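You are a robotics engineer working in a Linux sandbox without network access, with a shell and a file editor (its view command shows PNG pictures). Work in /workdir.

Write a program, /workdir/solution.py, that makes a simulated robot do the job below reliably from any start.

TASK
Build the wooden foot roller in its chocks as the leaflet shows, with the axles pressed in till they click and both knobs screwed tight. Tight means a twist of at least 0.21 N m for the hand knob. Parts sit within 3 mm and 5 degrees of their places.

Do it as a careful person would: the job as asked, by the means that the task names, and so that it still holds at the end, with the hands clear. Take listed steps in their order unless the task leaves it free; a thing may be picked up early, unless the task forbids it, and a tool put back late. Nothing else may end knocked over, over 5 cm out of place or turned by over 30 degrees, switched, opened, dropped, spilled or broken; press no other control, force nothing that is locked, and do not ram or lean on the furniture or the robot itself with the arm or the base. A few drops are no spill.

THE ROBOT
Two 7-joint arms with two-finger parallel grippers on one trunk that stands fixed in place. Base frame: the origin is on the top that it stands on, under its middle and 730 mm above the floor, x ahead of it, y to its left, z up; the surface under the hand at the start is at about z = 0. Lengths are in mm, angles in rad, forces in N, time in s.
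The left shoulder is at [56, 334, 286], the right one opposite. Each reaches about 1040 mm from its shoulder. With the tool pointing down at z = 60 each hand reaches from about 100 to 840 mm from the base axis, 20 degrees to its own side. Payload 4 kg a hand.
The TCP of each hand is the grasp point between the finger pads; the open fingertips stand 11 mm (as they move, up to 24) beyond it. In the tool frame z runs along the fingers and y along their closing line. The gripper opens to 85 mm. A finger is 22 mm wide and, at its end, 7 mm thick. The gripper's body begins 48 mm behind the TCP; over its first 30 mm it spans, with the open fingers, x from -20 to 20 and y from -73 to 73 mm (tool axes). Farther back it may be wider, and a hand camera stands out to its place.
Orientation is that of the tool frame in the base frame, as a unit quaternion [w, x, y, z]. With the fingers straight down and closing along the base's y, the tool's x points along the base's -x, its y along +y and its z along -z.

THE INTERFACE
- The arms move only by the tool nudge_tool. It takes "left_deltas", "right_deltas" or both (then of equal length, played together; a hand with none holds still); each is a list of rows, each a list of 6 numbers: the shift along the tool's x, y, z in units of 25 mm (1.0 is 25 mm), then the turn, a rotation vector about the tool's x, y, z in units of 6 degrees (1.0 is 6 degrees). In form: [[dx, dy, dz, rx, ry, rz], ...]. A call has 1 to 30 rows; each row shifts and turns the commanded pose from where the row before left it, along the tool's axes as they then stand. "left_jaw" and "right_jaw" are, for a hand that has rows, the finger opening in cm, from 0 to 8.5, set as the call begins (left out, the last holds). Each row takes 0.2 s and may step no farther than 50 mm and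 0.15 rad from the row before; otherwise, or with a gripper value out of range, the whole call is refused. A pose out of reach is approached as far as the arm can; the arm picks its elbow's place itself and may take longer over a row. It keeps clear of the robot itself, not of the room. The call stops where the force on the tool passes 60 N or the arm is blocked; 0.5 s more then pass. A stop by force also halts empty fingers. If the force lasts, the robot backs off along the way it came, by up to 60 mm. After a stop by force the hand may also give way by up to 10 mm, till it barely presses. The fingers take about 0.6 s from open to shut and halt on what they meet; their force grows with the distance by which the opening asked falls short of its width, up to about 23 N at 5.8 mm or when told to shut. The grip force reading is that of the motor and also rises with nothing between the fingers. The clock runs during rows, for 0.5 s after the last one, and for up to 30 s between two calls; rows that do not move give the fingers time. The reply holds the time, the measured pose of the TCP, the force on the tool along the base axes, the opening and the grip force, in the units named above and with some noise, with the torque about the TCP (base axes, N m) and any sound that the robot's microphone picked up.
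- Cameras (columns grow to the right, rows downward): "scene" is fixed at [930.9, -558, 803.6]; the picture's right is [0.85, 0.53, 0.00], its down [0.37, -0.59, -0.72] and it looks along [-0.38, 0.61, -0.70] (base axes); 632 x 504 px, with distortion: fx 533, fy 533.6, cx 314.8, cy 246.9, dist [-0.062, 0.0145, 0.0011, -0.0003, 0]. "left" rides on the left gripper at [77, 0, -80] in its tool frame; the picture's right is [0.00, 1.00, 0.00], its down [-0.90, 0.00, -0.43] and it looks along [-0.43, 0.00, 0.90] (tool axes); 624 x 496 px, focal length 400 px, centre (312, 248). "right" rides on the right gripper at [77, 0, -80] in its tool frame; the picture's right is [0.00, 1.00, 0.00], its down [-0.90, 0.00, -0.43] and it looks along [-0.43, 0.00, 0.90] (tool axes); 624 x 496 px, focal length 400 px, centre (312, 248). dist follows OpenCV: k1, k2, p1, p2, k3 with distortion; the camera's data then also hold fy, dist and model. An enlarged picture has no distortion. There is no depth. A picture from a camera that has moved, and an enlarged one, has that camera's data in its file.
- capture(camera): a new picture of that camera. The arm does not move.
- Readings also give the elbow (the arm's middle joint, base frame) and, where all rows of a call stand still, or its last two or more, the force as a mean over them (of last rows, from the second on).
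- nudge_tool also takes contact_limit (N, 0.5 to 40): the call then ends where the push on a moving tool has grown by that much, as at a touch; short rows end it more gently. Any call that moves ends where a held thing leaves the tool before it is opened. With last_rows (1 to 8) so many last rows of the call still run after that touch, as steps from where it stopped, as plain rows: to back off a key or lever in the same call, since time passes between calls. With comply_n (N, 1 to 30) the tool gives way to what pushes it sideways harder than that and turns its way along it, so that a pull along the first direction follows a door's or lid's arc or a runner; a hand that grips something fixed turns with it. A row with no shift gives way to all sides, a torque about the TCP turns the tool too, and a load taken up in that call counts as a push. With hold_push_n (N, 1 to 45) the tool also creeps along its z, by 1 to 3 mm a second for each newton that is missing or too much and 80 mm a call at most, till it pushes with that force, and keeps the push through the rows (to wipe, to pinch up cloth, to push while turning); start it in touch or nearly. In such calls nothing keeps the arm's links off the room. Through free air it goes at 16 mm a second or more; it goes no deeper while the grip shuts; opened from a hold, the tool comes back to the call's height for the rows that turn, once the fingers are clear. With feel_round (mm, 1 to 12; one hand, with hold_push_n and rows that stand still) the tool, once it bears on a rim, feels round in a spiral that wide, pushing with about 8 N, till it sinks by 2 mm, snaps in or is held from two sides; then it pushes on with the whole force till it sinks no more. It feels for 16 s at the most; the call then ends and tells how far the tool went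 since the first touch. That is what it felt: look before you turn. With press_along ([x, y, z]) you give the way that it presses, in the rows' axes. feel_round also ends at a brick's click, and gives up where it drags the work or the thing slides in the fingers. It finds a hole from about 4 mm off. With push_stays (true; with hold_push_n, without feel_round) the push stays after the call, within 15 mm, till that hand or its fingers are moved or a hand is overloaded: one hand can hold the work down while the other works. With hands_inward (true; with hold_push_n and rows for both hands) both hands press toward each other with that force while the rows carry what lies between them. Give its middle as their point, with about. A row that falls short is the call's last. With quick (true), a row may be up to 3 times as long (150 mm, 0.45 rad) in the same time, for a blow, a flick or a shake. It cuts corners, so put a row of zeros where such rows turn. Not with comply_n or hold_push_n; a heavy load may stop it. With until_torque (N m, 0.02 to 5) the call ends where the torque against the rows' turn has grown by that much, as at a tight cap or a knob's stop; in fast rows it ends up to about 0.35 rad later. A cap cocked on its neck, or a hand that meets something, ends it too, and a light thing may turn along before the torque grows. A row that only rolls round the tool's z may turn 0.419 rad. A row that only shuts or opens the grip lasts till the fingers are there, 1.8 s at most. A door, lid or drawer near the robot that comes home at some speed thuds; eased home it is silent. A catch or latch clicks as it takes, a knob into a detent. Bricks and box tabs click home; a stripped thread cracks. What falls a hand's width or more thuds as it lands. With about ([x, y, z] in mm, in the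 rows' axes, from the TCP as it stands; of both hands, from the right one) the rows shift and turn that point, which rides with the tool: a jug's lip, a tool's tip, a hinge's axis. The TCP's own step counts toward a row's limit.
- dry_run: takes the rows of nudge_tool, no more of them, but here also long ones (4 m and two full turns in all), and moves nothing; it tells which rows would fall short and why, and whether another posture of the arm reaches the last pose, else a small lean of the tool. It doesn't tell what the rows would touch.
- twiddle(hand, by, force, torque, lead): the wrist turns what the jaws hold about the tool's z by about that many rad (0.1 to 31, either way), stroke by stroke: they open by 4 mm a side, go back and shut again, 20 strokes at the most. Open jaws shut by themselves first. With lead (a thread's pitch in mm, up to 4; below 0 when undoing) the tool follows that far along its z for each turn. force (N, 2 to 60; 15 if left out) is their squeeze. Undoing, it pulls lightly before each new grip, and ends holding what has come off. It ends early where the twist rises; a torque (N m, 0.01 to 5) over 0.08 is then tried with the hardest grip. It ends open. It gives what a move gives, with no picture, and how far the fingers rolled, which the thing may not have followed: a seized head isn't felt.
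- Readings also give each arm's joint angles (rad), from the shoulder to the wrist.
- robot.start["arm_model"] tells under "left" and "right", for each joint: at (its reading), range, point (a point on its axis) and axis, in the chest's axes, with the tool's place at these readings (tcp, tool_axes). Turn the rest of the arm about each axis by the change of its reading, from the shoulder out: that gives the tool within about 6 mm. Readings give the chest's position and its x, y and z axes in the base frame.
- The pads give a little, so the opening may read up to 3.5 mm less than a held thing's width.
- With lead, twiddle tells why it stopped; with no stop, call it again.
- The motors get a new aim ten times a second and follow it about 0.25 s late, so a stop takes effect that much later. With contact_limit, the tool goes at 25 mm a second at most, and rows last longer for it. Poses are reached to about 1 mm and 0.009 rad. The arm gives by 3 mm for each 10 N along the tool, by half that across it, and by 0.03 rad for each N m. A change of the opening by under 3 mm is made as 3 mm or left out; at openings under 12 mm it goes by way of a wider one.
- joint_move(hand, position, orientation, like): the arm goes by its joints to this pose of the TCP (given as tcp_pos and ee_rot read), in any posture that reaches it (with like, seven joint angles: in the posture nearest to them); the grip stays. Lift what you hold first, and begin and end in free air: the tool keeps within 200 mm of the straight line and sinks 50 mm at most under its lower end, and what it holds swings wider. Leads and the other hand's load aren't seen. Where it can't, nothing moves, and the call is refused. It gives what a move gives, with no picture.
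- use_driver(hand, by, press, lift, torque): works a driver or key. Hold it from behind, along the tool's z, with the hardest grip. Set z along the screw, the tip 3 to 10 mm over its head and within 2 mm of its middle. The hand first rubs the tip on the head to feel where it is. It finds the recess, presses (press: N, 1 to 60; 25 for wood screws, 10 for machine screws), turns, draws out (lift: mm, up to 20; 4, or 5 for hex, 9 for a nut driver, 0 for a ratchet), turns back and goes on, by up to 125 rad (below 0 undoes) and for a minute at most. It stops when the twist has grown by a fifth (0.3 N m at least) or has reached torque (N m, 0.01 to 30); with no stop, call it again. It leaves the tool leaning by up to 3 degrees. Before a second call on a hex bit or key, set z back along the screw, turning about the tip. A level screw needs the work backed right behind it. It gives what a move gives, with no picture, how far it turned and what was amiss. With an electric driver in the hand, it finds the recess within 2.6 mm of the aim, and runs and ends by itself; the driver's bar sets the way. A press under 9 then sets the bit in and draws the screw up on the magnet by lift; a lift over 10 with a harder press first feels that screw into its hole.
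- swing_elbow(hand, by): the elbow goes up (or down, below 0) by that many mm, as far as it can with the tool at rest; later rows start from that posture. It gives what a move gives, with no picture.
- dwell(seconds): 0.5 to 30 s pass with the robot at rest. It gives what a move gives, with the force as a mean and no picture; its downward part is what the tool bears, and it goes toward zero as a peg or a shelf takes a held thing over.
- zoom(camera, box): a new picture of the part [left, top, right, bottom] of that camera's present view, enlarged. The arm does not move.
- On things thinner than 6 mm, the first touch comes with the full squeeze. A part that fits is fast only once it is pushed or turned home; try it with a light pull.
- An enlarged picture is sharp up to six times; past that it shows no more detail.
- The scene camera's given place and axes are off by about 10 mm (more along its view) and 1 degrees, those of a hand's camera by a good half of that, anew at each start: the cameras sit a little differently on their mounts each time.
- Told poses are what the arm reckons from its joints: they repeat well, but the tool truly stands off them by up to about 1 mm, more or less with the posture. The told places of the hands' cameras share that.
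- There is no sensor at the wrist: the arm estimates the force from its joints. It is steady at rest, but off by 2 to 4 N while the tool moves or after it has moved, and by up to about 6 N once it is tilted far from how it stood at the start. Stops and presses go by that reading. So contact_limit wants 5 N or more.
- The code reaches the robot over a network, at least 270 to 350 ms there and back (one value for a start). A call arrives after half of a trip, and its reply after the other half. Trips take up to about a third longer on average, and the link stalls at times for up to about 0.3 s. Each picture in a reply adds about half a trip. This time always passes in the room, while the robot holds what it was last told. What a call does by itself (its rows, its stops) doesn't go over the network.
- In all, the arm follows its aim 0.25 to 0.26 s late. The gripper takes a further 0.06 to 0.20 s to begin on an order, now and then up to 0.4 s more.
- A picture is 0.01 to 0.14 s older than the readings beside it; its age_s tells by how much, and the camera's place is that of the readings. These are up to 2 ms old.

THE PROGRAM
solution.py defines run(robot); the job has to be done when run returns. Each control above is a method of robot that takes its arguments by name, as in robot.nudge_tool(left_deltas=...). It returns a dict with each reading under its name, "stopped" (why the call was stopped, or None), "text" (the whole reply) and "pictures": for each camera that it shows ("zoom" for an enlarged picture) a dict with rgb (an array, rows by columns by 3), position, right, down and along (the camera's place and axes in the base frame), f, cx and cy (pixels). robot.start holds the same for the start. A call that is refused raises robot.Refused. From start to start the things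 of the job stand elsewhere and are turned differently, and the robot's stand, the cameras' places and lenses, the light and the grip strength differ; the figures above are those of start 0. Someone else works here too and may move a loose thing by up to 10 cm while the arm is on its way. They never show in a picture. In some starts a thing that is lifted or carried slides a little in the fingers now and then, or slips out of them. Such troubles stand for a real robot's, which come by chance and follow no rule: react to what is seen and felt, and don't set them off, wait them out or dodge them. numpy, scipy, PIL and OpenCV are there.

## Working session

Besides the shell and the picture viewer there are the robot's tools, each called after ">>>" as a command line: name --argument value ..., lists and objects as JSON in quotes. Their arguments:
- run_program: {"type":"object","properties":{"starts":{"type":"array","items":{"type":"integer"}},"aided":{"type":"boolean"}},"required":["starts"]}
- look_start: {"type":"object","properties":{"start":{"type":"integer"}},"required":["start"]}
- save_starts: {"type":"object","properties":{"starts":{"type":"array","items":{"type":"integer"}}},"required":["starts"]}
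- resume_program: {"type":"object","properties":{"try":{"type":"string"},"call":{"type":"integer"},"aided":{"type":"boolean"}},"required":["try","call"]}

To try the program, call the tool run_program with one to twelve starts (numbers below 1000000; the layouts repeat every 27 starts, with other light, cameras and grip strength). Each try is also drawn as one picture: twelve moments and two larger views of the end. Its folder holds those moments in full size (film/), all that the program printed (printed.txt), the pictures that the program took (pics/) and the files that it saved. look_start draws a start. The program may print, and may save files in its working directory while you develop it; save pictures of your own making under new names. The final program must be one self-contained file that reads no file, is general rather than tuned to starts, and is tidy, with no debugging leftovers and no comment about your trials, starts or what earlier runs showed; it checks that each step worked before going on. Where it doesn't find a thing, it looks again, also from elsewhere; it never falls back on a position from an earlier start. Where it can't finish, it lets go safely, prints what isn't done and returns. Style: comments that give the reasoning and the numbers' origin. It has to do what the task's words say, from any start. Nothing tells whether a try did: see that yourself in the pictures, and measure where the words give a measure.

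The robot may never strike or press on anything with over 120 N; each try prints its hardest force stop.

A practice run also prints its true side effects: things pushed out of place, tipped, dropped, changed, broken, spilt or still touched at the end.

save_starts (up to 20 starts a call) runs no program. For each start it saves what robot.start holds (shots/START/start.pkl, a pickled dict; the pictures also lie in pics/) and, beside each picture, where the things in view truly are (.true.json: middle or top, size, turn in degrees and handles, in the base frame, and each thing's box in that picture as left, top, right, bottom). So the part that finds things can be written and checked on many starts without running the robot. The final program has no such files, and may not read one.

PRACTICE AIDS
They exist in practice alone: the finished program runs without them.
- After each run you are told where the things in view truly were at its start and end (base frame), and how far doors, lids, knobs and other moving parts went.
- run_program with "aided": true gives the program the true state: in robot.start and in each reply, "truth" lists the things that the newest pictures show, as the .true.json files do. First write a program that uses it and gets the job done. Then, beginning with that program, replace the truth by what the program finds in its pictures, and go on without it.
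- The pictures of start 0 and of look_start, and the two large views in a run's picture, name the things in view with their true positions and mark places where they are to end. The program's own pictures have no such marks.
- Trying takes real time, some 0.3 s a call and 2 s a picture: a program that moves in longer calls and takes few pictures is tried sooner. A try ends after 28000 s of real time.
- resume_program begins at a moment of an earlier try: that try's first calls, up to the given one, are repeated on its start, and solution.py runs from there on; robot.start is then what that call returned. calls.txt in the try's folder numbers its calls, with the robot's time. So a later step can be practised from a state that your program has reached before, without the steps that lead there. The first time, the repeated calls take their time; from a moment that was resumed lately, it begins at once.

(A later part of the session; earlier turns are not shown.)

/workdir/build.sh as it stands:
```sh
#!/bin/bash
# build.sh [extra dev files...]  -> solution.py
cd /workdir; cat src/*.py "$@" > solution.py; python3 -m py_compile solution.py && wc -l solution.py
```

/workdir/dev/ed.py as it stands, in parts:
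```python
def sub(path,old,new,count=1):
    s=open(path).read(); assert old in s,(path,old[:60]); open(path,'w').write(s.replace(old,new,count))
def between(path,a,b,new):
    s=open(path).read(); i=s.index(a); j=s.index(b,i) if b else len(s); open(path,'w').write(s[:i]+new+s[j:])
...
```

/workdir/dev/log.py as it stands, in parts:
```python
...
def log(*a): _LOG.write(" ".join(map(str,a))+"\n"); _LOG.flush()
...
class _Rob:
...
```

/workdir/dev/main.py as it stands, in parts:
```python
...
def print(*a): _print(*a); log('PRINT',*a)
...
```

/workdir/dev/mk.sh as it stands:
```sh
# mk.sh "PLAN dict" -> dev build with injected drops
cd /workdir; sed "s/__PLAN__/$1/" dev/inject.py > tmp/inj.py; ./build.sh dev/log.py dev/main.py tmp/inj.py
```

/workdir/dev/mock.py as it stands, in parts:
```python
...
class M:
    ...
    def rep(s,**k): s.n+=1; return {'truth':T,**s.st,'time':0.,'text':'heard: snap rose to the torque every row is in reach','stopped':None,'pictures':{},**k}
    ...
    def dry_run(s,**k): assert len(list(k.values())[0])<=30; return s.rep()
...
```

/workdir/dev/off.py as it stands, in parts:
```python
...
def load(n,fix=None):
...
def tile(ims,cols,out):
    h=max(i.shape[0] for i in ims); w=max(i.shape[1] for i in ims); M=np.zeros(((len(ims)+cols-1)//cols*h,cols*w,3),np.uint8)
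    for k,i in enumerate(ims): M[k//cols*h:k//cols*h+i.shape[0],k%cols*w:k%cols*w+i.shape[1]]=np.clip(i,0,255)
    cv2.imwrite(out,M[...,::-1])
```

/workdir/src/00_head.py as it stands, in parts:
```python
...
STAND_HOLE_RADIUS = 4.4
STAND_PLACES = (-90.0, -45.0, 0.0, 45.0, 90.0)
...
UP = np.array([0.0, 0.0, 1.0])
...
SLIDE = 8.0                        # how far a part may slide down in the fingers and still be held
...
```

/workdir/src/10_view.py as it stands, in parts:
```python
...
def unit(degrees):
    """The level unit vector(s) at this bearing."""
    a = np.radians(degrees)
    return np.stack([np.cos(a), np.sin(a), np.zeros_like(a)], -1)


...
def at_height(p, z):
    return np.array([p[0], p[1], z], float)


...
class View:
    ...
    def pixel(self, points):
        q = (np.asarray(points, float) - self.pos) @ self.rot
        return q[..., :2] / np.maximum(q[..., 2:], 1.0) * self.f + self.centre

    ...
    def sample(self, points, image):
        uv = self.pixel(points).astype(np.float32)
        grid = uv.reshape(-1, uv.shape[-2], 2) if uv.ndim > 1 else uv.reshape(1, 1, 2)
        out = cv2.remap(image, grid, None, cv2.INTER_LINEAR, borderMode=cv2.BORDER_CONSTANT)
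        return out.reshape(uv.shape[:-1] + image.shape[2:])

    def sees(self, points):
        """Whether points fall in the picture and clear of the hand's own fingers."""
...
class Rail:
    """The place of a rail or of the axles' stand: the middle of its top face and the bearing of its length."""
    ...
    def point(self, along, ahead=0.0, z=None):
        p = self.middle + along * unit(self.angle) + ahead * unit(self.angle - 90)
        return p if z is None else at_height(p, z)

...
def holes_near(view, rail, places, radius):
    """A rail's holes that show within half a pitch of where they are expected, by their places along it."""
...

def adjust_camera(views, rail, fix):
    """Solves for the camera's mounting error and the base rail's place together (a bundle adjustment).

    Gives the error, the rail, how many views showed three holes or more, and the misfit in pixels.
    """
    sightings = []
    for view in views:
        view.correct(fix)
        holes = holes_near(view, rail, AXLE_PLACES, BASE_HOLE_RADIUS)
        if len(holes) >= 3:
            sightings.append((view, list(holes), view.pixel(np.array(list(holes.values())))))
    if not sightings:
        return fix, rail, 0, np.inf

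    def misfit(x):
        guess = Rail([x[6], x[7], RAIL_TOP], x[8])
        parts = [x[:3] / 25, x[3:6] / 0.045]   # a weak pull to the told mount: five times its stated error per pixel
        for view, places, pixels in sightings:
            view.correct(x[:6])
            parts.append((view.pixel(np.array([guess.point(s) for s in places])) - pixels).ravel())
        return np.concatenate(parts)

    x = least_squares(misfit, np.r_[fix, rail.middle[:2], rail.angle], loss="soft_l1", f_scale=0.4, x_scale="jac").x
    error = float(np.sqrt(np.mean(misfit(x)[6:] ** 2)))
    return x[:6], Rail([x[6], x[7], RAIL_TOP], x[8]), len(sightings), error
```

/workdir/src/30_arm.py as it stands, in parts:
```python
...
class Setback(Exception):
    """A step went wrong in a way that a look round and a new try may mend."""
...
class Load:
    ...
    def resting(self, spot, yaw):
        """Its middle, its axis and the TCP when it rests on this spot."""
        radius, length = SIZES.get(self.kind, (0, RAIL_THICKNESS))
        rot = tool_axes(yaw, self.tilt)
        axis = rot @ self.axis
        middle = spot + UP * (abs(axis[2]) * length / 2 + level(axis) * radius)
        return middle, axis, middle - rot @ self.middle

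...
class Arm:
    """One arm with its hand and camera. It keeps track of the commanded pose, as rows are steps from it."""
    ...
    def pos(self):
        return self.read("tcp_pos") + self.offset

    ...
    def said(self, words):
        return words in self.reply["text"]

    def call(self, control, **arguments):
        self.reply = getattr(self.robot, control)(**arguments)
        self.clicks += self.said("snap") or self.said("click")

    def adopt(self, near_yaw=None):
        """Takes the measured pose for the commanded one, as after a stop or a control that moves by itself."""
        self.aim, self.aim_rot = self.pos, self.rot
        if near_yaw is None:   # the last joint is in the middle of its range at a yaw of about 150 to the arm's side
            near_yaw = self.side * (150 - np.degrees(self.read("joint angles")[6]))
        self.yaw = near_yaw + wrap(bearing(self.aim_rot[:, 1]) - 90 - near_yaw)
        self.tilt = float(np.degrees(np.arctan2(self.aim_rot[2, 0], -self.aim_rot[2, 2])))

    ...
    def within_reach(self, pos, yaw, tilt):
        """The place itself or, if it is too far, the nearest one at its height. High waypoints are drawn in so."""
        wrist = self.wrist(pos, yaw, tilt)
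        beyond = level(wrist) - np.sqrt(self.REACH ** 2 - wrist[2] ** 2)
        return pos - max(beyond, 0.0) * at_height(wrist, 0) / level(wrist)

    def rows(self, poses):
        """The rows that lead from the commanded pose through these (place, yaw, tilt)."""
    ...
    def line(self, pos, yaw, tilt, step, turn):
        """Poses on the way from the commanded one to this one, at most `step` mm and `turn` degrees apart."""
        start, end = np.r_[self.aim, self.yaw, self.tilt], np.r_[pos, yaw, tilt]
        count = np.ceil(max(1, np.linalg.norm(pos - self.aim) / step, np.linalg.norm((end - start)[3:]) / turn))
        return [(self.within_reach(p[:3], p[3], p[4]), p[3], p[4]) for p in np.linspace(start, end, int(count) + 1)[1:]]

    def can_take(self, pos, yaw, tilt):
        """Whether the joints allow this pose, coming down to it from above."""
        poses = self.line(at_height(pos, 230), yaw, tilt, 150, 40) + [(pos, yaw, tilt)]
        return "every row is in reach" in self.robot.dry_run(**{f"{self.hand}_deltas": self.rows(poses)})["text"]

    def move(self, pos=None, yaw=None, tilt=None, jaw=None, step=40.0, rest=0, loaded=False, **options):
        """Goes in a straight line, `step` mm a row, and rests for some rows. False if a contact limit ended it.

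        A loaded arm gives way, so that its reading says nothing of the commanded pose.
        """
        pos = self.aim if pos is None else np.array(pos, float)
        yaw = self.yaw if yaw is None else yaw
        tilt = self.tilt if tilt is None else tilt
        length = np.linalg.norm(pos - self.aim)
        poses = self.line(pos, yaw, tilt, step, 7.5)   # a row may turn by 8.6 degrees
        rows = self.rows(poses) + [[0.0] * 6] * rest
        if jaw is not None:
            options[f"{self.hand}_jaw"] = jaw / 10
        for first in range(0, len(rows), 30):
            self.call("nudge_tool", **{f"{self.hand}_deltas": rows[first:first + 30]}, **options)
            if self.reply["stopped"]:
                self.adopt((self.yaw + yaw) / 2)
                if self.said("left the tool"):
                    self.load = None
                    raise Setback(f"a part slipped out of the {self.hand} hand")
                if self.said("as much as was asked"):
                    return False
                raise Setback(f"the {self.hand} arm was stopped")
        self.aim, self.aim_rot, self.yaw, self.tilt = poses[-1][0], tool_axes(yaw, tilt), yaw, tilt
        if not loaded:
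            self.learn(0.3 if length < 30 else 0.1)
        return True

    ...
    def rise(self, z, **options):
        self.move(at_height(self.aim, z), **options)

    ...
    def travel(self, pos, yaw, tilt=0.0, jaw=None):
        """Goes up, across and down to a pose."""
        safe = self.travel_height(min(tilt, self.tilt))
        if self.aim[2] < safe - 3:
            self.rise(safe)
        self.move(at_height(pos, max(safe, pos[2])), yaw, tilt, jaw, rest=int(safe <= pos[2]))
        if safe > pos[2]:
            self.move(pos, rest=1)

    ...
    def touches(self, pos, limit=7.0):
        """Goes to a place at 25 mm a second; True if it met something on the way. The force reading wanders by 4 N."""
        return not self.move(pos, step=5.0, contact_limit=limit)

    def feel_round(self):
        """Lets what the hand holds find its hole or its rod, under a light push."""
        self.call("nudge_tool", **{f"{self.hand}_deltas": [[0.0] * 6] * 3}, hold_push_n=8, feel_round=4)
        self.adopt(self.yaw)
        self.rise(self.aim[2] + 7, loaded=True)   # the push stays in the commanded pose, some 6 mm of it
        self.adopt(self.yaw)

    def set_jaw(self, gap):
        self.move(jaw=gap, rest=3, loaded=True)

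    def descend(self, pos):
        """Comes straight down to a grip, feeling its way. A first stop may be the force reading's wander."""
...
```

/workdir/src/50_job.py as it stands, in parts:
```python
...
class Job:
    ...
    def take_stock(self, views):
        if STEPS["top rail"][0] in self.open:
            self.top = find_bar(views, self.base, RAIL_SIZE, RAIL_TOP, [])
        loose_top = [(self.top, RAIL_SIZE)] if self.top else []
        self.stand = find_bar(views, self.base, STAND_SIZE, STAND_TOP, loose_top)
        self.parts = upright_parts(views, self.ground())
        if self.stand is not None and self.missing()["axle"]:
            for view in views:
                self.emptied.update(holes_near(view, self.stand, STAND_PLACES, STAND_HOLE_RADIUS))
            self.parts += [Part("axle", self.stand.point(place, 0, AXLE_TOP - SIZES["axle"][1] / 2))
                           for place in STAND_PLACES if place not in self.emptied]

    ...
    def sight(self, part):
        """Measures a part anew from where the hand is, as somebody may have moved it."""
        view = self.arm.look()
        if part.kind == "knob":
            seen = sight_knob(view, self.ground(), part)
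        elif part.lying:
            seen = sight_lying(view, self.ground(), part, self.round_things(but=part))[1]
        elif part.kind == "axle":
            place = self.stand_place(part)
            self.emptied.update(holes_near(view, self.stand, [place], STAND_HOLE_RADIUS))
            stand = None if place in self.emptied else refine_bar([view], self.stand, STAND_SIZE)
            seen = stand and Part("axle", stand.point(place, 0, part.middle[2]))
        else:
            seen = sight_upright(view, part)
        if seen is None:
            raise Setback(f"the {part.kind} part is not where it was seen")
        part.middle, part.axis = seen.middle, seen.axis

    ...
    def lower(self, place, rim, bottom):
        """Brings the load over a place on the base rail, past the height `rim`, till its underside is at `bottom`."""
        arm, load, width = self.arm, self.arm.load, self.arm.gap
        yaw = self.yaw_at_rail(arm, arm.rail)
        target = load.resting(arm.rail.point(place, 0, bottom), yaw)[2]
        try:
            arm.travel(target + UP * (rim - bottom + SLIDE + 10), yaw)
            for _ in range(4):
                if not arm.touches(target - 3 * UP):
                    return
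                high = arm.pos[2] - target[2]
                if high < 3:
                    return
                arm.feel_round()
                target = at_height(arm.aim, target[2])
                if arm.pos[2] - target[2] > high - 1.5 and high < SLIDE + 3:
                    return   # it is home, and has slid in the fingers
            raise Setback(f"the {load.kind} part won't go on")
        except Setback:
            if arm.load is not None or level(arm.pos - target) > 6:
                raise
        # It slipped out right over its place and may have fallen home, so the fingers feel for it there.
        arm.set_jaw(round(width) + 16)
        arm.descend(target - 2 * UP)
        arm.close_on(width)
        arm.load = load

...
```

```bash
cd /workdir && cat > tmp/e1.py <<'E'
import sys; sys.path.insert(0,'dev')
from off import *
ims=[]
for s,st in ((28,Rail([437,-375.6,36],90)),(29,Rail([437.5,-274.7,36],90))):
    for i in range(13,33):
        v=load(f'runs/016_start{s}/v{i:03d}')
        h=holes_near(v,st,STAND_PLACES,STAND_HOLE_RADIUS)
        for p,m in h.items():
            print(s,i,v.d['tag'],p,(m-st.point(p)).round(1))
            u=v.pixel(m).astype(int); im=cv2.getRectSubPix(v.rgb,(80,80),tuple(map(float,u))); ims.append(cv2.resize(im,None,fx=3,fy=3,interpolation=cv2.INTER_CUBIC))
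tile(ims[:20],5,'tmp/o.png')
E
python3 tmp/e1.py; grep -n -A14 'hand_over' runs/016_start28/log.txt | sed -n 22,60p | cut -c1-200
```

```text
28 15 survey -90.0 [-0.3 -1.4  0. ]
28 15 survey -45.0 [-0.1 -1.1  0. ]
28 16 survey -90.0 [-0.5 -1.9  0. ]
28 16 survey -45.0 [-0.6 -1.9  0. ]
28 16 survey 0.0 [-0.3 -1.5  0. ]
28 17 survey 0.0 [-0.3 -2.2  0. ]
29 15 survey -90.0 [-0.1 -1.1  0. ]
29 17 survey -90.0 [ 0.1 -3.2  0. ]
29 17 survey 0.0 [-0.5 -2.4  0. ]
29 17 survey 45.0 [-0.3 -2.1  0. ]
344:628.5 l travel<hand_over<fetch   -> [472.3, -46.6, 330.8] y90.0 F[-0.5, -0.8, -1.3] gap 8.0 
345:634.7 r travel<hand_over<fetch  {'right_jaw': 2.4} -> [472.4, -174.0, 429.3] y89.8 F[-0.4, -3.0, 0.0] gap 24.0 
346:639.6 r touches<hand_over<fetch  {'contact_limit': 7.0} -> [471.9, -105.3, 361.4] y90.0 F[-0.1, -3.4, 1.4] gap 24.0 
347:641.6 r set_jaw<close_on<hand_over  {'right_jaw': 0.0} -> [472.4, -105.6, 361.7] y89.8 F[2.2, -3.2, 1.6] gap 8.0 
348:643.7 l set_jaw<hand_over<fetch  {'left_jaw': 3.0} -> [473.0, -46.8, 330.4] y90.0 F[-0.8, -0.9, -1.7] gap 29.6 
349:645.0 l hand_over<fetch<advance   -> [472.8, 10.0, 387.7] y89.9 F[-1.0, -0.8, -1.3] gap 29.6 
350-648.9 l travel<park<use   -> [380.7, 540.5, 339.7] y89.9 F[-0.9, -0.1, -0.8] gap 29.6 
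351-654.8 r travel<lower<_l2   -> [532.7, -114.5, 252.2] y-90.2 F[1.0, -1.5, -1.9] gap 8.0 
352-656.6 r travel<lower<_l2   -> [532.4, -114.5, 120.9] y-90.2 F[-0.4, -0.9, 0.2] gap 8.0 
353-658.8 r touches<lower<_l2  {'contact_limit': 7.0} -> [532.9, -113.6, 103.4] y-90.2 F[-0.1, -1.2, 0.0] gap 8.0 ['stopped in row 6 (right hand): TOUCH']
354-666.8 r feel_round<lower<_l2  {'hold_push_n': 8, 'feel_round': 4} -> [530.6, -118.5, 91.5] y-90.3 F[0.7, -1.3, 0.6] gap 8.0 ['the right tool went since the first touch: [-2.3, -5.1, -12.1]', 'hear
355-667.8 r rise<feel_round<lower   -> [531.4, -118.9, 97.0] y-90.4 F[3.1, -1.3, -1.8] gap 8.0 
356-669.1 r touches<lower<_l2  {'contact_limit': 7.0} -> [531.7, -118.7, 91.2] y-90.4 F[2.0, -2.6, 2.6] gap 8.0 
357-670.2 r rise<press_axle<fit   -> [531.6, -118.8, 91.3] y-90.5 F[3.3, -0.7, 1.4] gap 8.0 
358-672.1 r set_jaw<release<fit  {'right_jaw': 2.4} -> [530.8, -118.1, 93.1] y-90.4 F[0.4, -1.1, -0.2] gap 23.6 
359-## choose None
360-PRINT Setback: parts are missing: 3 axle.
361-674.1 l set_jaw<release<let_go  {'left_jaw': 4.0} -> [380.9, 540.1, 339.6] y89.9 F[-0.9, -0.1, -0.9] gap 39.6 
362-675.4 l rise<go_home<let_go   -> [380.8, 540.2, 400.2] y89.9 F[-0.3, 0.9, -0.9] gap 39.6 
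363-677.3 l go_home<let_go joint_move  -> [380.1, 538.7, 400.1] y89.8 F[0.0, 0.2, -0.3] gap 39.6 
```

View /workdir/tmp/o.png

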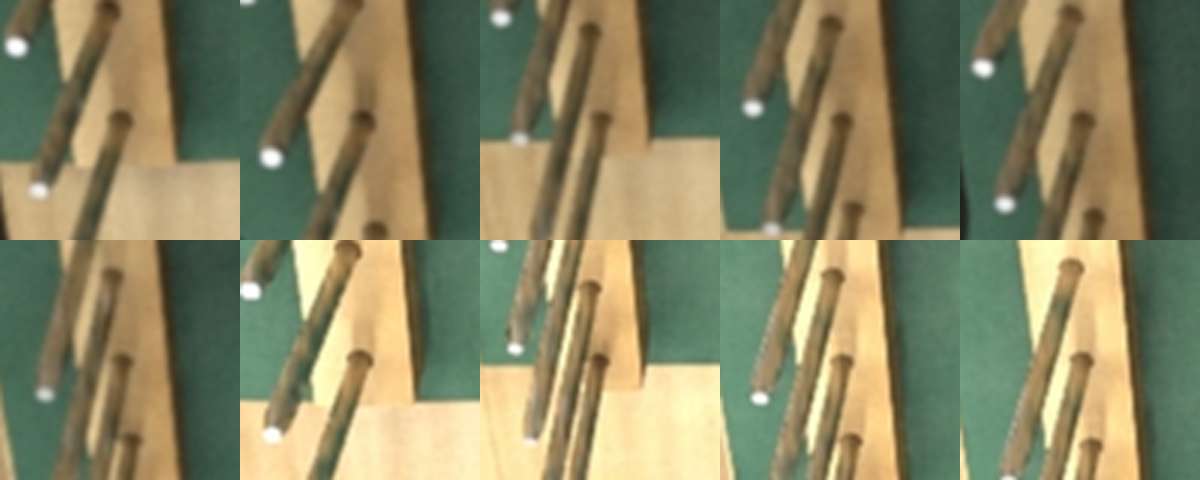

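```bash
cd /workdir && grep -n -E ' 64[5-9]\.| 65[0-7]\.' runs/016_start28/calls.txt | cut -c1-120; cat > dev/e11.py <<'E'
def run(robot):
    robot=_Rob(robot); a=Arm(robot,'right'); a.adopt(-90)
    hole=np.array([531.4,-118.1,0])-[0.3,-0.1,0]
    for off,w in (((0,9),4),((0,-9),4),((0,-8),10),((0,8),10),((7,0),10)):
        a.move(at_height(a.aim,121),loaded=True); a.adopt(-90); a.move(hole+[*off,121],-90,0); a.touches(hole+[*off,95])
        t=a.reply['time']; a.call("nudge_tool", right_deltas=[[0.0]*6]*3, hold_push_n=4, feel_round=w)
        print(off,w,round(a.reply['time']-t,1),(a.pos-hole).round(1),[l[:300] for l in a.reply['text'].split('\n') if l and not l.startswith(('left_','right_','chest','time')) and 'allow' not in l])
        a.adopt(-90)
        if a.clicks: break
E
./build.sh dev/log.py dev/e11.py
cat > tmp/e1.py <<'E'
import sys; sys.path.insert(0,'dev')
from off import *
for d in sorted(glob.glob('runs/01[456]_*')):
    L=[l for l in open(d+'/log.txt') if l.startswith('## survey')]
    if not L: continue
    import re
    m=re.search(r'stand \(array\(\[ *([-\d.]+) *, *([-\d.]+) *,.*?float64\(([\d.]+)',L[0]); st=Rail([float(m[1]),float(m[2]),36],float(m[3]))
    out=[]
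    for f in sorted(glob.glob(d+'/v*.pkl'))[12:110]:
        v=load(f[:-4])
        if v.d['hand']!='right' or not v.sees(np.array([st.point(p) for p in STAND_PLACES])).any(): continue
        for p,m in holes_near(v,st,STAND_PLACES,STAND_HOLE_RADIUS).items():
            ring=v.sample(m+np.array([7.5,10])[:,None,None]*unit(np.arange(0,360,15)),v.red)
            out.append(f"{f[-7:-4]}{v.d['tag'][:2]}/{p:.0f}:{(ring.min(1)/np.median(ring,1)).max():.2f}")
    print(d,' '.join(out))
E
python3 tmp/e1.py
```

```text
333:333 645.0 s nudge_tool
334:334 648.9 s nudge_tool
335:335 654.8 s nudge_tool
336:336 656.6 s nudge_tool
1675 solution.py
runs/014_start27 016su/-90:0.60 016su/-45:0.60 017su/-90:0.60 017su/-45:0.62 017su/0:0.63 038su/-90:0.51 038su/-45:0.58 039su/0:0.59 039su/45:0.59 041su/-90:0.61 044ta/-90:0.96 046ta/-90:0.95 046ta/-45:0.96 047si/-90:0.95 048ta/-45:0.96 048ta/0:0.97 049si/-90:0.94 049si/-45:0.97 050ta/0:0.96 050ta/45:0.97 051si/-90:0.94 051si/-45:0.96 051si/0:0.97 052ta/45:0.96 052ta/90:0.97 053si/-90:0.96 077su/-90:0.95 077su/-45:0.97 078su/-90:0.95 078su/-45:0.96 078su/0:0.96 078su/45:0.97 079su/-90:0.94 079su/-45:0.97 079su/0:0.95 079su/45:0.97 079su/90:0.97 080su/-90:0.94 080su/-45:0.96 080su/0:0.95 080su/45:0.96 080su/90:0.97 081su/-90:0.92 081su/-45:0.94 081su/0:0.96 081su/45:0.96 081su/90:0.98 082su/-90:0.95 082su/-45:0.97 083su/-90:0.95 083su/-45:0.96 083su/0:0.96 083su/45:0.97 084su/-90:0.93 084su/-45:0.97 084su/0:0.97 084su/45:0.98 084su/90:0.98 085su/-90:0.93 085su/-45:0.97 085su/0:0.96 085su/45:0.97 085su/90:0.98 086su/-90:0.95 086su/-45:0.96 086su/0:0.96 086su/45:0.97 086su/90:0.97 087su/-90:0.93 087su/-45:0.95 087su/90:0.97 088su/0:0.95 088su/45:0.97 088su/90:0.98 089su/-90:0.94 089su/-45:0.96 089su/0:0.95 089su/45:0.97 089su/90:0.98 090su/-90:0.94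 090su/-45:0.00 102si/-90:0.95 102si/-45:0.96 102si/0:0.96 102si/45:0.96 102si/90:0.97 103si/-45:0.96 103si/0:0.97 103si/45:0.96 105si/45:0.96 105si/90:0.97
runs/014_start33 014su/-90:0.63 015su/-90:0.60 016su/-90:0.57 016su/-45:0.51 016su/0:0.64 016su/45:0.72 017su/0:0.59 035su/-45:0.67 039su/0:0.64 040su/-90:0.60 040su/-45:0.51 044ta/-90:0.96 046ta/-90:0.93 046ta/-45:0.97 047si/-90:0.94 048ta/-45:0.96 048ta/0:0.97 049si/-90:0.95 049si/-45:0.95 050ta/0:0.96 050ta/45:0.97 051si/-90:0.95 051si/-45:0.97 051si/0:0.97 052ta/45:0.97 052ta/90:0.98 053si/-90:0.95 053si/-45:0.97 053si/0:0.97 054si/-45:0.96 054si/0:0.69 055si/-45:0.97 055si/90:0.97 072su/-90:0.95 072su/-45:0.96 073su/-90:0.96 073su/-45:0.96 073su/0:0.97 073su/45:0.96 074su/-90:0.96 074su/-45:0.96 074su/0:0.96 074su/45:0.97 074su/90:0.98 075su/-90:0.94 075su/-45:0.95 075su/0:0.96 075su/45:0.97 075su/90:0.97 076su/-90:0.96 076su/-45:0.97 076su/0:0.97 076su/45:0.97 076su/90:0.97 077su/-90:0.96 077su/-45:0.94 078su/-90:0.95 078su/-45:0.96 078su/0:0.97 078su/45:0.95 079su/-90:0.93 079su/-45:0.97 079su/0:0.97 079su/45:0.98 079su/90:0.97 080su/-90:0.97 080su/-45:0.98 080su/0:0.97 080su/45:0.97 080su/90:0.99 081su/-90:0.95 081su/-45:0.96 081su/0:0.96 081su/45:0.96 081su/90:0.97 083su/0:0.95 083su/45:0.97 083su/90:0.96 084su/-90:0.95 084su/-45:0.97 084su/0:0.97 084su/45:0.98 084su/90:0.00 085su/-90:0.94 085su/-45:0.97 086su/-90:0.96 101si/-90:0.94 101si/-45:0.97 101si/0:0.00 103si/45:0.97 103si/90:0.96 104si/-45:0.96 104si/0:0.97 104si/45:0.96 104si/90:0.96 106si/45:0.98 106si/90:0.97 110fi/0:0.94 110fi/45:0.94 110fi/90:0.95
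runs/014_start36 016su/-90:0.56 017su/-90:0.58 017su/-45:0.67 024ta/-90:0.97 026ta/-90:0.94 026ta/-45:0.96 028ta/45:0.94 030ta/45:0.95 030ta/90:0.97 031si/-90:0.91 031si/-45:0.95 031si/45:0.94 031si/90:0.95 032ta/-90:0.93 032ta/-45:0.97 032ta/0:0.94 032ta/45:0.97 032ta/90:0.97 033su/-90:0.96 033su/-45:0.95 034su/-90:0.95 034su/-45:0.97 034su/0:0.94 034su/45:0.97 035su/-90:0.94 035su/-45:0.97 035su/0:0.92 035su/45:0.98 035su/90:0.98 036su/-90:0.93 036su/-45:0.96 036su/0:0.93 036su/45:0.98 036su/90:0.98 037su/-90:0.93 037su/-45:0.94 037su/0:0.91 037su/45:0.97 037su/90:0.96 053su/-90:0.97 053su/-45:0.98 054su/-90:0.95 054su/-45:0.96 054su/0:0.95 054su/45:0.97 055su/-90:0.96 055su/-45:0.97 055su/0:0.95 055su/45:0.97 055su/90:0.99 056su/-90:0.96 056su/-45:0.98 056su/0:0.94 056su/45:0.97 056su/90:0.98 057su/-90:0.95 057su/-45:0.98 057su/0:0.93 057su/45:0.98 057su/90:0.97 058su/-90:0.93 058su/90:0.96 059su/0:0.94 059su/45:0.96 059su/90:0.97 060su/-90:0.94 060su/-45:0.96 060su/0:0.92 060su/45:0.97 060su/90:0.98 061su/-90:0.95 061su/-45:0.97 063su/-90:0.95 063su/-45:0.98 064su/-90:0.95 064su/-45:0.96 064su/0:0.91 064su/45:0.97 065su/-90:0.94 065su/-45:0.98 065su/0:0.93 065su/45:0.98 065su/90:0.97 066su/-90:0.95 066su/-45:0.95 066su/0:0.92 066su/45:0.98 066su/90:0.97 067su/-90:0.93 067su/-45:0.95 067su/0:0.93 067su/45:0.97 067su/90:0.96 083su/-90:0.94 083su/-45:0.97 084su/-90:0.96 084su/-45:0.97 084su/0:0.94 084su/45:0.96 085su/-90:0.94 085su/-45:0.97 085su/0:0.95 085su/45:0.98 085su/90:0.98 086su/-90:0.97 086su/-45:0.98 086su/0:0.94 086su/45:0.98 086su/90:0.98 087su/-90:0.95 087su/-45:0.96 087su/0:0.97 087su/45:0.98 087su/90:0.97 088su/-90:0.95 088su/90:0.97 089su/0:0.93 089su/45:0.98 089su/90:0.96 090su/-90:0.93 090su/-45:0.97 090su/0:0.92 090su/45:0.95 090su/90:0.98 091su/-90:0.93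 091su/-45:0.98 093su/-90:0.96 093su/-45:0.97 094su/-90:0.95 094su/-45:0.98 094su/0:0.95 094su/45:0.97 095su/-90:0.94 095su/-45:0.97 095su/0:0.94 095su/45:0.97 095su/90:0.98 096su/-90:0.95 096su/-45:0.93 096su/0:0.95 096su/45:0.97 096su/90:0.98 097su/-90:0.95 097su/-45:0.94 097su/0:0.93 097su/45:0.96 097su/90:0.96
runs/015_start28 014su/-90:0.67 015su/-90:0.65 015su/-45:0.68 016su/-90:0.66 016su/-45:0.59 016su/0:0.66 017su/0:0.69 024ta/-90:0.95 026ta/-90:0.95 026ta/-45:0.94 027si/-90:0.96 028ta/-45:0.95 028ta/0:0.96 029si/-90:0.94 029si/-45:0.95 030ta/0:0.96 030ta/45:0.95 031si/-90:0.93 031si/-45:0.97 031si/0:0.94 032ta/45:0.95 032ta/90:0.98 047si/-90:0.96 047si/-45:0.96 049si/0:0.96 049si/45:0.97 049si/90:0.97 050si/45:0.96 050si/90:0.95 051si/45:0.96 051si/90:0.97 053ru/-90:0.95 053ru/-45:0.97 054ru/-90:0.94 054ru/-45:0.96 054ru/0:0.96 054ru/45:0.97 055ru/-90:0.94 055ru/-45:0.97 055ru/0:0.96 055ru/45:0.97 055ru/90:0.98 056ru/-90:0.96 056ru/-45:0.95 056ru/0:0.95 056ru/45:0.97 056ru/90:0.98 057ru/-90:0.96 057ru/-45:0.96 057ru/0:0.96 057ru/45:0.95 057ru/90:0.98 068ru/-90:0.96 068ru/-45:0.97 069ru/-90:0.95 069ru/-45:0.97 069ru/0:0.97 069ru/45:0.97 070ru/-90:0.95 070ru/-45:0.97 070ru/0:0.96 070ru/45:0.97 070ru/90:0.97 071ru/-90:0.98 071ru/-45:0.98 071ru/0:0.96 071ru/45:0.97 071ru/90:0.97 072ru/-90:0.97 072ru/-45:0.99 072ru/0:0.98 072ru/45:0.98 072ru/90:0.98 073ru/-90:0.95 073ru/-45:0.96 074ru/-90:0.96 074ru/-45:0.96 074ru/0:0.96 075ru/-90:0.95 075ru/-45:0.96 075ru/0:0.96 075ru/45:0.96 075ru/90:0.96 076ru/0:0.96 076ru/45:0.96 076ru/90:0.98 077ru/90:0.98
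runs/015_start29 015su/-90:0.65 016su/-90:0.58 017su/-90:0.49 017su/-45:0.50 017su/0:0.60 017su/45:0.69 024ta/-90:0.99 026ta/-90:0.99 026ta/-45:0.99 027si/-90:0.99 028ta/-45:0.99 028ta/0:0.99 029si/-90:0.99 029si/-45:0.99 030ta/0:0.99 030ta/45:0.99 031si/-90:0.99 031si/-45:0.99 031si/0:0.99 032ta/45:0.99 032ta/90:0.99 056ru/-90:0.99 056ru/-45:0.99 057ru/-90:0.99 057ru/-45:0.99 057ru/0:0.99 057ru/45:0.99 058ru/-90:0.99 058ru/-45:0.99 058ru/0:0.99 058ru/45:0.99 058ru/90:0.99 059ru/-90:0.99 059ru/-45:0.99 059ru/0:0.99 059ru/45:0.99 059ru/90:0.99 060ru/-90:0.99 060ru/-45:0.99 060ru/0:0.99 060ru/45:0.99 060ru/90:0.99 061ru/-90:0.99 061ru/-45:0.99 062ru/-90:0.99 062ru/-45:0.99 062ru/0:0.99 062ru/45:0.99 063ru/-90:0.99 063ru/-45:0.98 063ru/0:0.99 063ru/45:0.99 063ru/90:0.99 064ru/-90:0.96 064ru/-45:0.97 064ru/0:0.98 064ru/45:0.99 064ru/90:0.99 065ru/-90:0.98 065ru/-45:0.99 065ru/0:0.99 065ru/45:0.99 065ru/90:0.99 077ru/-90:0.99 077ru/-45:0.99 077ru/0:0.00 078ru/-90:0.99 078ru/-45:0.99 078ru/0:0.99 078ru/45:1.00 078ru/90:0.99 079ru/0:0.99 079ru/45:0.99 079ru/90:0.99
runs/015_start39 014su/-90:0.60 015su/-90:0.61 015su/-45:0.60 016su/-90:0.65 016su/-45:0.60 017su/-90:0.63 017su/-45:0.62 017su/0:0.60 017su/45:0.66 024ta/-90:0.98 026ta/-90:0.97 026ta/-45:0.97 027si/-90:0.95 028ta/-45:0.97 028ta/0:0.98 029si/-90:0.96 029si/-45:0.97 030ta/0:0.97 030ta/45:0.99 031si/-90:0.95 031si/-45:0.96 031si/0:0.97 050si/45:0.93 052ru/-90:1.00 052ru/-45:0.99 053ru/-90:1.00 053ru/-45:1.00 053ru/0:1.00 053ru/45:0.99 054ru/-90:0.96 054ru/-45:0.97 054ru/0:0.96 054ru/45:0.94 055ru/-90:0.95 055ru/-45:0.98 055ru/0:0.95 056ru/-90:0.96 056ru/-45:0.98 056ru/0:0.89 067ru/-90:1.00 067ru/-45:0.93 068ru/-90:0.97 068ru/-45:0.97 068ru/0:0.96 068ru/45:0.96 069ru/-90:0.95 069ru/-45:0.97 069ru/0:0.95 069ru/45:0.93 070ru/-90:0.95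 070ru/-45:0.97 070ru/0:0.96 070ru/45:0.89 071ru/-90:0.97 071ru/-45:0.98 071ru/0:0.95 071ru/45:0.61 073ru/-90:1.00 074ru/-90:0.95 074ru/-45:0.97 074ru/0:0.95 074ru/45:0.87 075ru/0:0.94 075ru/45:0.93 076ru/-90:0.96
runs/016_start28 015su/-90:0.67 015su/-45:0.67 016su/-90:0.65 016su/-45:0.61 016su/0:0.67 017su/0:0.69 039su/0:0.63 040su/-90:0.54 040su/-45:0.65 044ta/45:0.92 046ta/45:0.93 046ta/90:0.99 048su/45:0.93 048su/90:0.97 049su/45:0.96 049su/90:0.98 050su/45:0.89 050su/90:0.97 051su/-45:0.53 051su/45:0.91 051su/90:0.96 068su/45:0.94 068su/90:0.97 069su/45:0.93 069su/90:0.98 070su/45:0.95 070su/90:0.97 071su/45:0.95 071su/90:0.98 072su/-90:0.64 073su/45:0.92 073su/90:0.96 074su/45:0.95 074su/90:0.98 075su/45:0.95 075su/90:0.97 084su/45:0.96 085su/45:0.96 085su/90:0.99 086su/-90:0.67 086su/-45:0.63 086su/45:0.94 086su/90:0.99 087su/-90:0.66 087su/-45:0.67 087su/45:0.94 087su/90:0.97 089su/45:0.94 090su/45:0.94 090su/90:0.97 091su/45:0.91 091su/90:0.97 092su/45:0.94 092su/90:0.96 093su/90:0.97 094su/45:0.92 094su/90:0.97 095su/-90:0.61 095su/45:0.94 095su/90:0.00
runs/016_start29 015su/-90:0.64 017su/-90:0.56 017su/0:0.56 017su/45:0.69 039su/45:0.69 040su/-90:0.63 040su/-45:0.63 044ta/90:0.99 046su/90:0.99 047su/90:0.99 048su/90:0.99 049su/-45:0.59 049su/45:0.64 049su/90:0.99 066su/90:0.99 067su/90:0.99 068su/90:0.99 069su/90:0.99 070su/-90:0.51 070su/-45:0.62 071su/45:0.57 071su/90:0.99 072su/-45:0.54 072su/0:0.62 072su/90:0.99 073su/-90:0.51 073su/90:0.99 077su/90:0.99 078su/-90:0.61 078su/0:0.68 078su/90:0.99 079su/-90:0.55 079su/0:0.64 079su/90:0.99 097su/90:0.99 098su/90:0.99 099su/45:0.70 099su/90:0.98 100su/90:0.99 101su/90:0.98 102su/-90:0.65 102su/90:0.00 106su/90:0.99 107su/90:0.99 108su/90:0.99 109su/90:0.99
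```

>>> resume_program --try "016_start28" --call 336

```text
start 28: the program ran to its end; ended at 763 s after 20 calls; force stops 0; side effects: fr axle4 is still touched; picture: runs/017_start28/film.png
truly, at the start (base frame, mm): ribbed roller middle [605.0, -395.0, 35.0], turned 50.0 degrees; studded roller middle [611.0, 267.0, 35.0], turned -129.0 degrees; waisted roller middle [577.0, 140.0, 35.0], turned 105.0 degrees; studded roller middle [635.0, -239.0, 35.0], turned -33.0 degrees; ribbed roller middle [554.0, 231.0, 35.0], turned -162.0 degrees; studded roller middle [628.0, -135.0, 35.0], turned 103.0 degrees; ribbed roller middle [500.0, -276.0, 35.0], turned 58.0 degrees; waisted roller middle [511.0, -345.0, 35.0], turned 157.0 degrees; ribbed roller middle [628.0, 145.0, 35.0], turned 90.0 degrees; studded roller middle [469.0, 215.0, 35.0], turned 180.0 degrees; spacer middle [633.0, -195.0, 59.0], turned 90.0 degrees; spacer middle [633.0, 45.0, 59.0], turned 90.0 degrees; side rail with holes middle [423.0, -75.0, 20.0], turned 90.0 degrees; axle middle [438.0, -465.0, 76.0], turned 90.0 degrees; axle middle [438.0, -420.0, 76.0], turned 90.0 degrees; axle middle [438.0, -375.0, 76.0], turned 90.0 degrees
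truly, at the end (base frame, mm): ribbed roller middle [605.0, -395.0, 35.0], turned 50.0 degrees; studded roller middle [611.0, 267.0, 35.0], turned -129.0 degrees; waisted roller middle [577.0, 140.0, 35.0], turned 105.0 degrees; studded roller middle [635.0, -239.0, 35.0], turned -32.0 degrees; ribbed roller middle [554.0, 231.0, 35.0], turned -162.0 degrees; studded roller middle [638.0, -142.0, 35.0], turned 65.0 degrees; ribbed roller middle [500.0, -276.0, 35.0], turned 58.0 degrees; waisted roller middle [511.0, -345.0, 35.0], turned 157.0 degrees; ribbed roller middle [628.0, 145.0, 35.0], turned 90.0 degrees; studded roller middle [469.0, 215.0, 35.0], turned 180.0 degrees; spacer middle [633.0, -195.0, 59.0], turned 90.0 degrees; spacer middle [633.0, 45.0, 59.0], turned 90.0 degrees; side rail with holes middle [423.0, -75.0, 20.0], turned 90.0 degrees; axle middle [438.0, -465.0, 76.0], turned 90.0 degrees; axle middle [438.0, -420.0, 76.0], turned 90.0 degrees; axle middle [533.0, -154.0, 76.0], turned 90.0 degrees
(0, 9) 4 17.5 [ -0.8   9.1 103.3] ['the right tool went since the first touch: [-1.1, -0.1, -0.2]']
(0, -9) 4 17.5 [-1.000e-01 -8.000e+00  1.032e+02] ['the right tool went since the first touch: [0.0, 0.7, -0.1]']
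(0, -8) 10 16.9 [ 1.2 -1.1 92.1] ['the right tool went since the first touch: [0.9, 5.6, -11.0]', 'stopped in row 3 (right hand): it sank and bears again, or is held from two sides; the commanded pose is now the measured one']
(0, 8) 10 17.3 [  0.9   2.4 102.7] ['the right tool went since the first touch: [-0.3, -6.4, -0.1]']
(7, 0) 10 15.1 [ 2.   3.6 93.4] ['the right tool went since the first touch: [-4.7, 2.7, -9.1]', 'stopped in row 3 (right hand): it sank and bears again, or is held from two sides; the commanded pose is now the measured one']
```

```bash
cd /workdir && cat dev/ed.py && cat > tmp/p1.py <<'E'
from ed import *
sub(V,'''def adjust_camera(''','''def empty_holes(view, stand, places):
    """Those of the stand's holes that show empty.

    The dark foot of an axle may pass for a hole, but its shaft darkens the wood round it by a quarter or more.
    """
    rings = {place: view.sample(hole + 7.5 * unit(np.arange(0, 360, 15)), view.red)
             for place, hole in holes_near(view, stand, places, STAND_HOLE_RADIUS).items()}
    return [place for place, ring in rings.items() if ring.min() > 0.83 * np.median(ring)]


def adjust_camera(''')
sub(J,"self.emptied.update(holes_near(view, self.stand, STAND_PLACES, STAND_HOLE_RADIUS))","self.emptied.update(empty_holes(view, self.stand, STAND_PLACES))")
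sub(J,"self.emptied.update(holes_near(view, self.stand, [place], STAND_HOLE_RADIUS))","self.emptied.update(empty_holes(view, self.stand, [place]))")
between(A,"    def feel_round(self):","    def set_jaw(",'''    def feel_round(self):
        """Lets what the hand holds feel for its hole or its rod under a light push. If it finds none, it backs off."""
        self.call("nudge_tool", **{f"{self.hand}_deltas": [[0.0] * 6] * 3}, hold_push_n=8, feel_round=5)
        found = bool(self.reply["stopped"])
        self.adopt(self.yaw)
        if not found:   # the push stays in the commanded pose then, some 6 mm of it
            self.rise(self.aim[2] + 10, loaded=True)
            self.adopt(self.yaw)
        return found

''')
between(A,"    def can_take(","    def move(",'''    def can_take(self, pos, yaw, tilt):
        """Whether the joints allow this pose, coming down to it from above."""
        over = at_height(pos, 230)
        poses = self.line(over, yaw, 0, 150, 40) + [(self.within_reach(over, yaw, tilt), yaw, tilt), (pos, yaw, tilt)]
        return "every row is in reach" in self.robot.dry_run(**{f"{self.hand}_deltas": self.rows(poses)})["text"]

''')
sub(A,'''        self.move(at_height(pos, max(safe, pos[2])), yaw, tilt, jaw, rest=int(safe <= pos[2]))
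''','''        over = at_height(pos, max(safe, pos[2]))
        if abs(yaw - self.yaw) > 20:   # a leaning hand that swings round would bend the wrist beyond its range
            if abs(self.tilt) > 16:
                self.move(tilt=0)
            if abs(tilt) > 16:
                self.move(over, yaw, 0, jaw)
        self.move(over, yaw, tilt, jaw, rest=int(safe <= pos[2]))
''')
between(J,"        target = load.resting(arm.rail.point(place, 0, bottom), yaw)[2]","            raise Setback(f\"the {load.kind} part won't go on\")",'''        target = planned = load.resting(arm.rail.point(place, 0, bottom), yaw)[2]
        try:
            arm.travel(target + UP * (rim - bottom + SLIDE + 10), yaw)
            for aside in (7, -7, 0, 0):
                # A touch a little early, but past the rim, means that it is home and has slid in the fingers.
                if not arm.touches(target - 3 * UP) or arm.pos[2] - target[2] < min(SLIDE + 3, rim - bottom - 2):
                    return
                if not arm.feel_round():   # the fingers centre it between them, so it can be off only along the pads
                    target = planned + aside * unit(yaw)
                    arm.move(at_height(target, arm.aim[2]))
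                elif arm.pos[2] - target[2] < SLIDE + 3:
                    return
                else:
                    target = at_height(arm.aim, target[2])
''')
E
PYTHONPATH=dev python3 tmp/p1.py; grep -n -A22 'def lower' src/50_job.py | head -30; grep -n 'feel_round\|stopped' dev/mock.py
```

```text
def sub(path,old,new,count=1):
    s=open(path).read(); assert old in s,(path,old[:60]); open(path,'w').write(s.replace(old,new,count))
def between(path,a,b,new):
    s=open(path).read(); i=s.index(a); j=s.index(b,i) if b else len(s); open(path,'w').write(s[:i]+new+s[j:])
H,V,P,A,R,J=[f'/workdir/src/{n}.py' for n in('00_head','10_view','20_parts','30_arm','40_room','50_job')]
352:    def lower(self, place, rim, bottom):
353-        """Brings the load over a place on the base rail, past the height `rim`, till its underside is at `bottom`."""
354-        arm, load, width = self.arm, self.arm.load, self.arm.gap
355-        yaw = self.yaw_at_rail(arm, arm.rail)
356-        target = planned = load.resting(arm.rail.point(place, 0, bottom), yaw)[2]
357-        try:
358-            arm.travel(target + UP * (rim - bottom + SLIDE + 10), yaw)
359-            for aside in (7, -7, 0, 0):
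360-                # A touch a little early, but past the rim, means that it is home and has slid in the fingers.
361-                if not arm.touches(target - 3 * UP) or arm.pos[2] - target[2] < min(SLIDE + 3, rim - bottom - 2):
362-                    return
363-                if not arm.feel_round():   # the fingers centre it between them, so it can be off only along the pads
364-                    target = planned + aside * unit(yaw)
365-                    arm.move(at_height(target, arm.aim[2]))
366-                elif arm.pos[2] - target[2] < SLIDE + 3:
367-                    return
368-                else:
369-                    target = at_height(arm.aim, target[2])
370-            raise Setback(f"the {load.kind} part won't go on")
371-        except Setback:
372-            if arm.load is not None or level(arm.pos - target) > 6:
373-                raise
374-        # It slipped out right over its place and may have fallen home, so the fingers feel for it there.
31:    def rep(s,**k): s.n+=1; return {'truth':T,**s.st,'time':0.,'text':'heard: snap rose to the torque every row is in reach','stopped':None,'pictures':{},**k}
59:            drop(held.pop(h)[0],p); s.st[h+'_finger_gap']=0.; return s.rep(stopped='x',text='the held thing left the tool')
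60:        if 'contact_limit' in k and rng.random()<P: return s.rep(stopped='x',text='as much as was asked')
```

```bash
cd /workdir && cat > tmp/p1.py <<'E'
from ed import *
sub(A,'''        self.clicks += self.said("snap") or self.said("click")
''','''        self.clicks += self.said("snap") or self.said("click")
        if self.said("left the tool"):
            self.load = None
            self.adopt()
            raise Setback(f"a part slipped out of the {self.hand} hand")
''')
sub(A,'''                if self.said("left the tool"):
                    self.load = None
                    raise Setback(f"a part slipped out of the {self.hand} hand")
''','')
sub('dev/mock.py',"        if 'contact_limit' in k and","        if 'feel_round' in k and rng.random()<.7: return s.rep(stopped='x')\n        if 'contact_limit' in k and")
E
PYTHONPATH=dev python3 tmp/p1.py; sed -n 20,75p dev/mock.py | cut -c1-220; bash dev/mk.sh "{'axle':[2,5],'roller':[2,6,10],'spacer':[1],'knob':[1,3]}" && timeout 500 python3 dev/mock.py 2 1 0.1 0 2>&1 | tail -3
```

```text
    j=job(); g=j.ground()
    for _ in range(300):
        q=Part(kind,p+np.r_[rng.normal(0,40+_/4,2),0],unit(rng.uniform(0,360)) if rng.random()<.7 or kind=='axle' else UP*(rng.choice([1,-1]) if kind=='knob' else 1))
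        if kind=='axle' and rng.random()<.4: q=Part(kind,base.point(rng.uniform(-80,60),rng.choice([-41,-60,-83])),unit(90.))
        q.middle[2]=g.height(q.middle)+(q.radius if q.lying else q.length/2); pts=q.spine() if q.lying else q.middle[None]
        if base.covers(q.middle,MAT_SIZE) and min(b.beside(pts).min() for b in j.round_things())>q.radius: break
    W.append(q); print('  DROP',kind,np.round(base.local(q.middle)),int(q.middle[2]),q.axis.round(1))
class M:
    class Refused(Exception): pass
    def __init__(s):
        s.start=pickle.load(open(f'/workdir/shots/{n}/start.pkl','rb')); s.st={k:v for k,v in s.start.items() if k not in('pictures','arm_model')}; s.n=0
    def rep(s,**k): s.n+=1; return {'truth':T,**s.st,'time':0.,'text':'heard: snap rose to the torque every row is in reach','stopped':None,'pictures':{},**k}
    def nudge_tool(s,**k):
        h='left' if 'left_deltas' in k else 'right'; p=np.array(s.st[h+'_tcp_pos'],float); R=Ro.from_quat(np.roll(s.st[h+'_ee_rot'],-1)); assert 1<=len(k[h+'_deltas'])<=30
        for r in k[h+'_deltas']:
            r=np.array(r); assert np.linalg.norm(r[:3])<=2 and np.linalg.norm(r[3:])*6<=8.59,r
            p+=R.apply(r[:3]*25); R=R*Ro.from_rotvec(r[3:]*6,degrees=True)
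        s.st[h+'_tcp_pos']=p.tolist(); s.st[h+'_ee_rot']=np.roll(R.as_quat(),1).tolist(); s.st[h+'_moment']=[0,0,0.5*np.any(np.array(k[h+'_deltas'])[:,5])]; R=R.as_matrix()
        if local('shove','lane') and k.get('contact_limit')==15:
            q=min(W,key=lambda q:level(q.middle-local('shove','part').middle)); q.middle=q.middle+local('shove','length')*local('shove','way'); print('  shove',local('shove','length'),local('shove','aside'),local('shove'
        if h+'_jaw' in k:
            assert 0<=k[h+'_jaw']<=8.5; w=local('close_on','width') or 0; gr=local('take','grip')
            if w and gr:
                q=min(W,key=lambda q:level(q.middle-gr.part.middle)); W.remove(q); held[h]=(q.kind,(q.middle-p)@R,q.axis@R)
                if not q.upright or gr.tilt: print('  take',h,q.kind,'yaw',round(gr.yaw),'tilt',gr.tilt,'turn',gr.turn,'along',gr.along,'ends' if gr.by_ends else '','cost',round(gr.cost))
            elif w and local('hand_over','load'):
                o=[x for x in held][0]; kind,m,a=held.pop(o); Ro_=Ro.from_quat(np.roll(s.st[o+'_ee_rot'],-1)); held[h]=(kind,(s.st[o+'_tcp_pos']+Ro_.apply(m)-p)@R,Ro_.apply(a)@R); print('  handed',np.round(held[h][1:],1)
            elif w and local('lower','load'): w=0
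            elif k[h+'_jaw'] and h in held and not local('twist','arm') and not local('screw_knob','arm'):
                kind,m,a=held.pop(h); q=Part(kind,p+R@m,R@a)
                if kind not in ONE_WAY_UP and q.axis[2]<-.5: q.axis=-q.axis
                if local('put_down','load'):
                    if kind=='axle' and not q.lying: q.axis=unit(bearing(q.axis))
                    print('  put',kind,np.round(base.local(q.middle)),round(q.middle[2]),q.axis.round(1)); q.middle[2]=12+(q.radius if q.lying else q.length/2); W.append(q)
                elif local('t2','yaw') is not None: drop(kind,p)
                else: assert q.upright and min(level(q.middle-base.point(x)) for x in TOP_PLACES)<3,(q.middle,q.axis)
            elif k[h+'_jaw'] and local('screw_knob','arm'): held.pop(h,None)
            s.st[h+'_finger_gap']=k[h+'_jaw']*10 or w
        elif h in held and rng.random()<PS and not local('screw_knob','arm') and not local('press_axle','before') is None or (h in held and h+'_jaw' not in k and not local('screw_knob','arm') and rng.random()<PS):
            drop(held.pop(h)[0],p); s.st[h+'_finger_gap']=0.; return s.rep(stopped='x',text='the held thing left the tool')
        if 'feel_round' in k and rng.random()<.7: return s.rep(stopped='x')
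        if 'contact_limit' in k and rng.random()<P: return s.rep(stopped='x',text='as much as was asked')
        return s.rep()
    def joint_move(s,hand,position,orientation,like): s.st[hand+'_tcp_pos']=position; s.st[hand+'_ee_rot']=orientation; return s.rep()
    def dry_run(s,**k): assert len(list(k.values())[0])<=30; return s.rep()
    def twiddle(s,**k): return s.rep()
    def dwell(s,**k): return s.rep()
    def capture(s,camera):
        if camera=="scene": return s.rep(truth=T)
        R=Ro.from_quat(np.roll(s.st[camera+'_ee_rot'],-1)).as_matrix(); A=R@CAMERA_AXES
        return s.rep(pictures={camera:{**s.start['pictures'][camera],'position':np.array(s.st[camera+'_tcp_pos'])+R@CAMERA_POS,'right':A[:,0],'down':A[:,1],'along':A[:,2]}})
done=set()
def both(name,f):
    o=G[name]
    def g(*a,**k):
        if name not in done and name!='lying_parts': done.add(name); o(*a,**k)
1730 solution.py
Setback: there is no room to take the spacer part.
Not finished, as ten tries in a row have fitted nothing. Not done: spacers, top rail, knobs.
1630 calls /tmp/tmpkdgu78id
```

```bash
cd /workdir && timeout 500 python3 dev/mock.py 2 1 0.1 0 2>&1 | tail -24 | uniq | cut -c1-400
```

```text
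  DROP studded [114.  41.] 28 [-1.  -0.3  0. ]
Setback: injected roller.
  take left studded yaw 198 tilt -15 turn 0 along 0  cost 33
  put studded [247.  -8.] 18 [ 0. -1.  0.]
  take left studded yaw 90 tilt 45 turn -90 along 0.0  cost 9
  put studded [247.  -8.] 25 [ 0. -0.  1.]
  take left ribbed yaw 43 tilt -30 turn 90 along 0.0  cost 29
  put ribbed [247. -33.] 25 [-0. -0.  1.]
  DROP spacer [130. -68.] 22 [-0.2 -1.   0. ]
Setback: the fingers shut to 0 mm where 20 were expected.
  STUCK spacer [130. -68.] [0.2 1.  0. ] near [] open 4
Setback: there is no room to take the spacer part.
Not finished, as ten tries in a row have fitted nothing. Not done: spacers, top rail, knobs.
1630 calls /tmp/tmp2p6fcy9_
```

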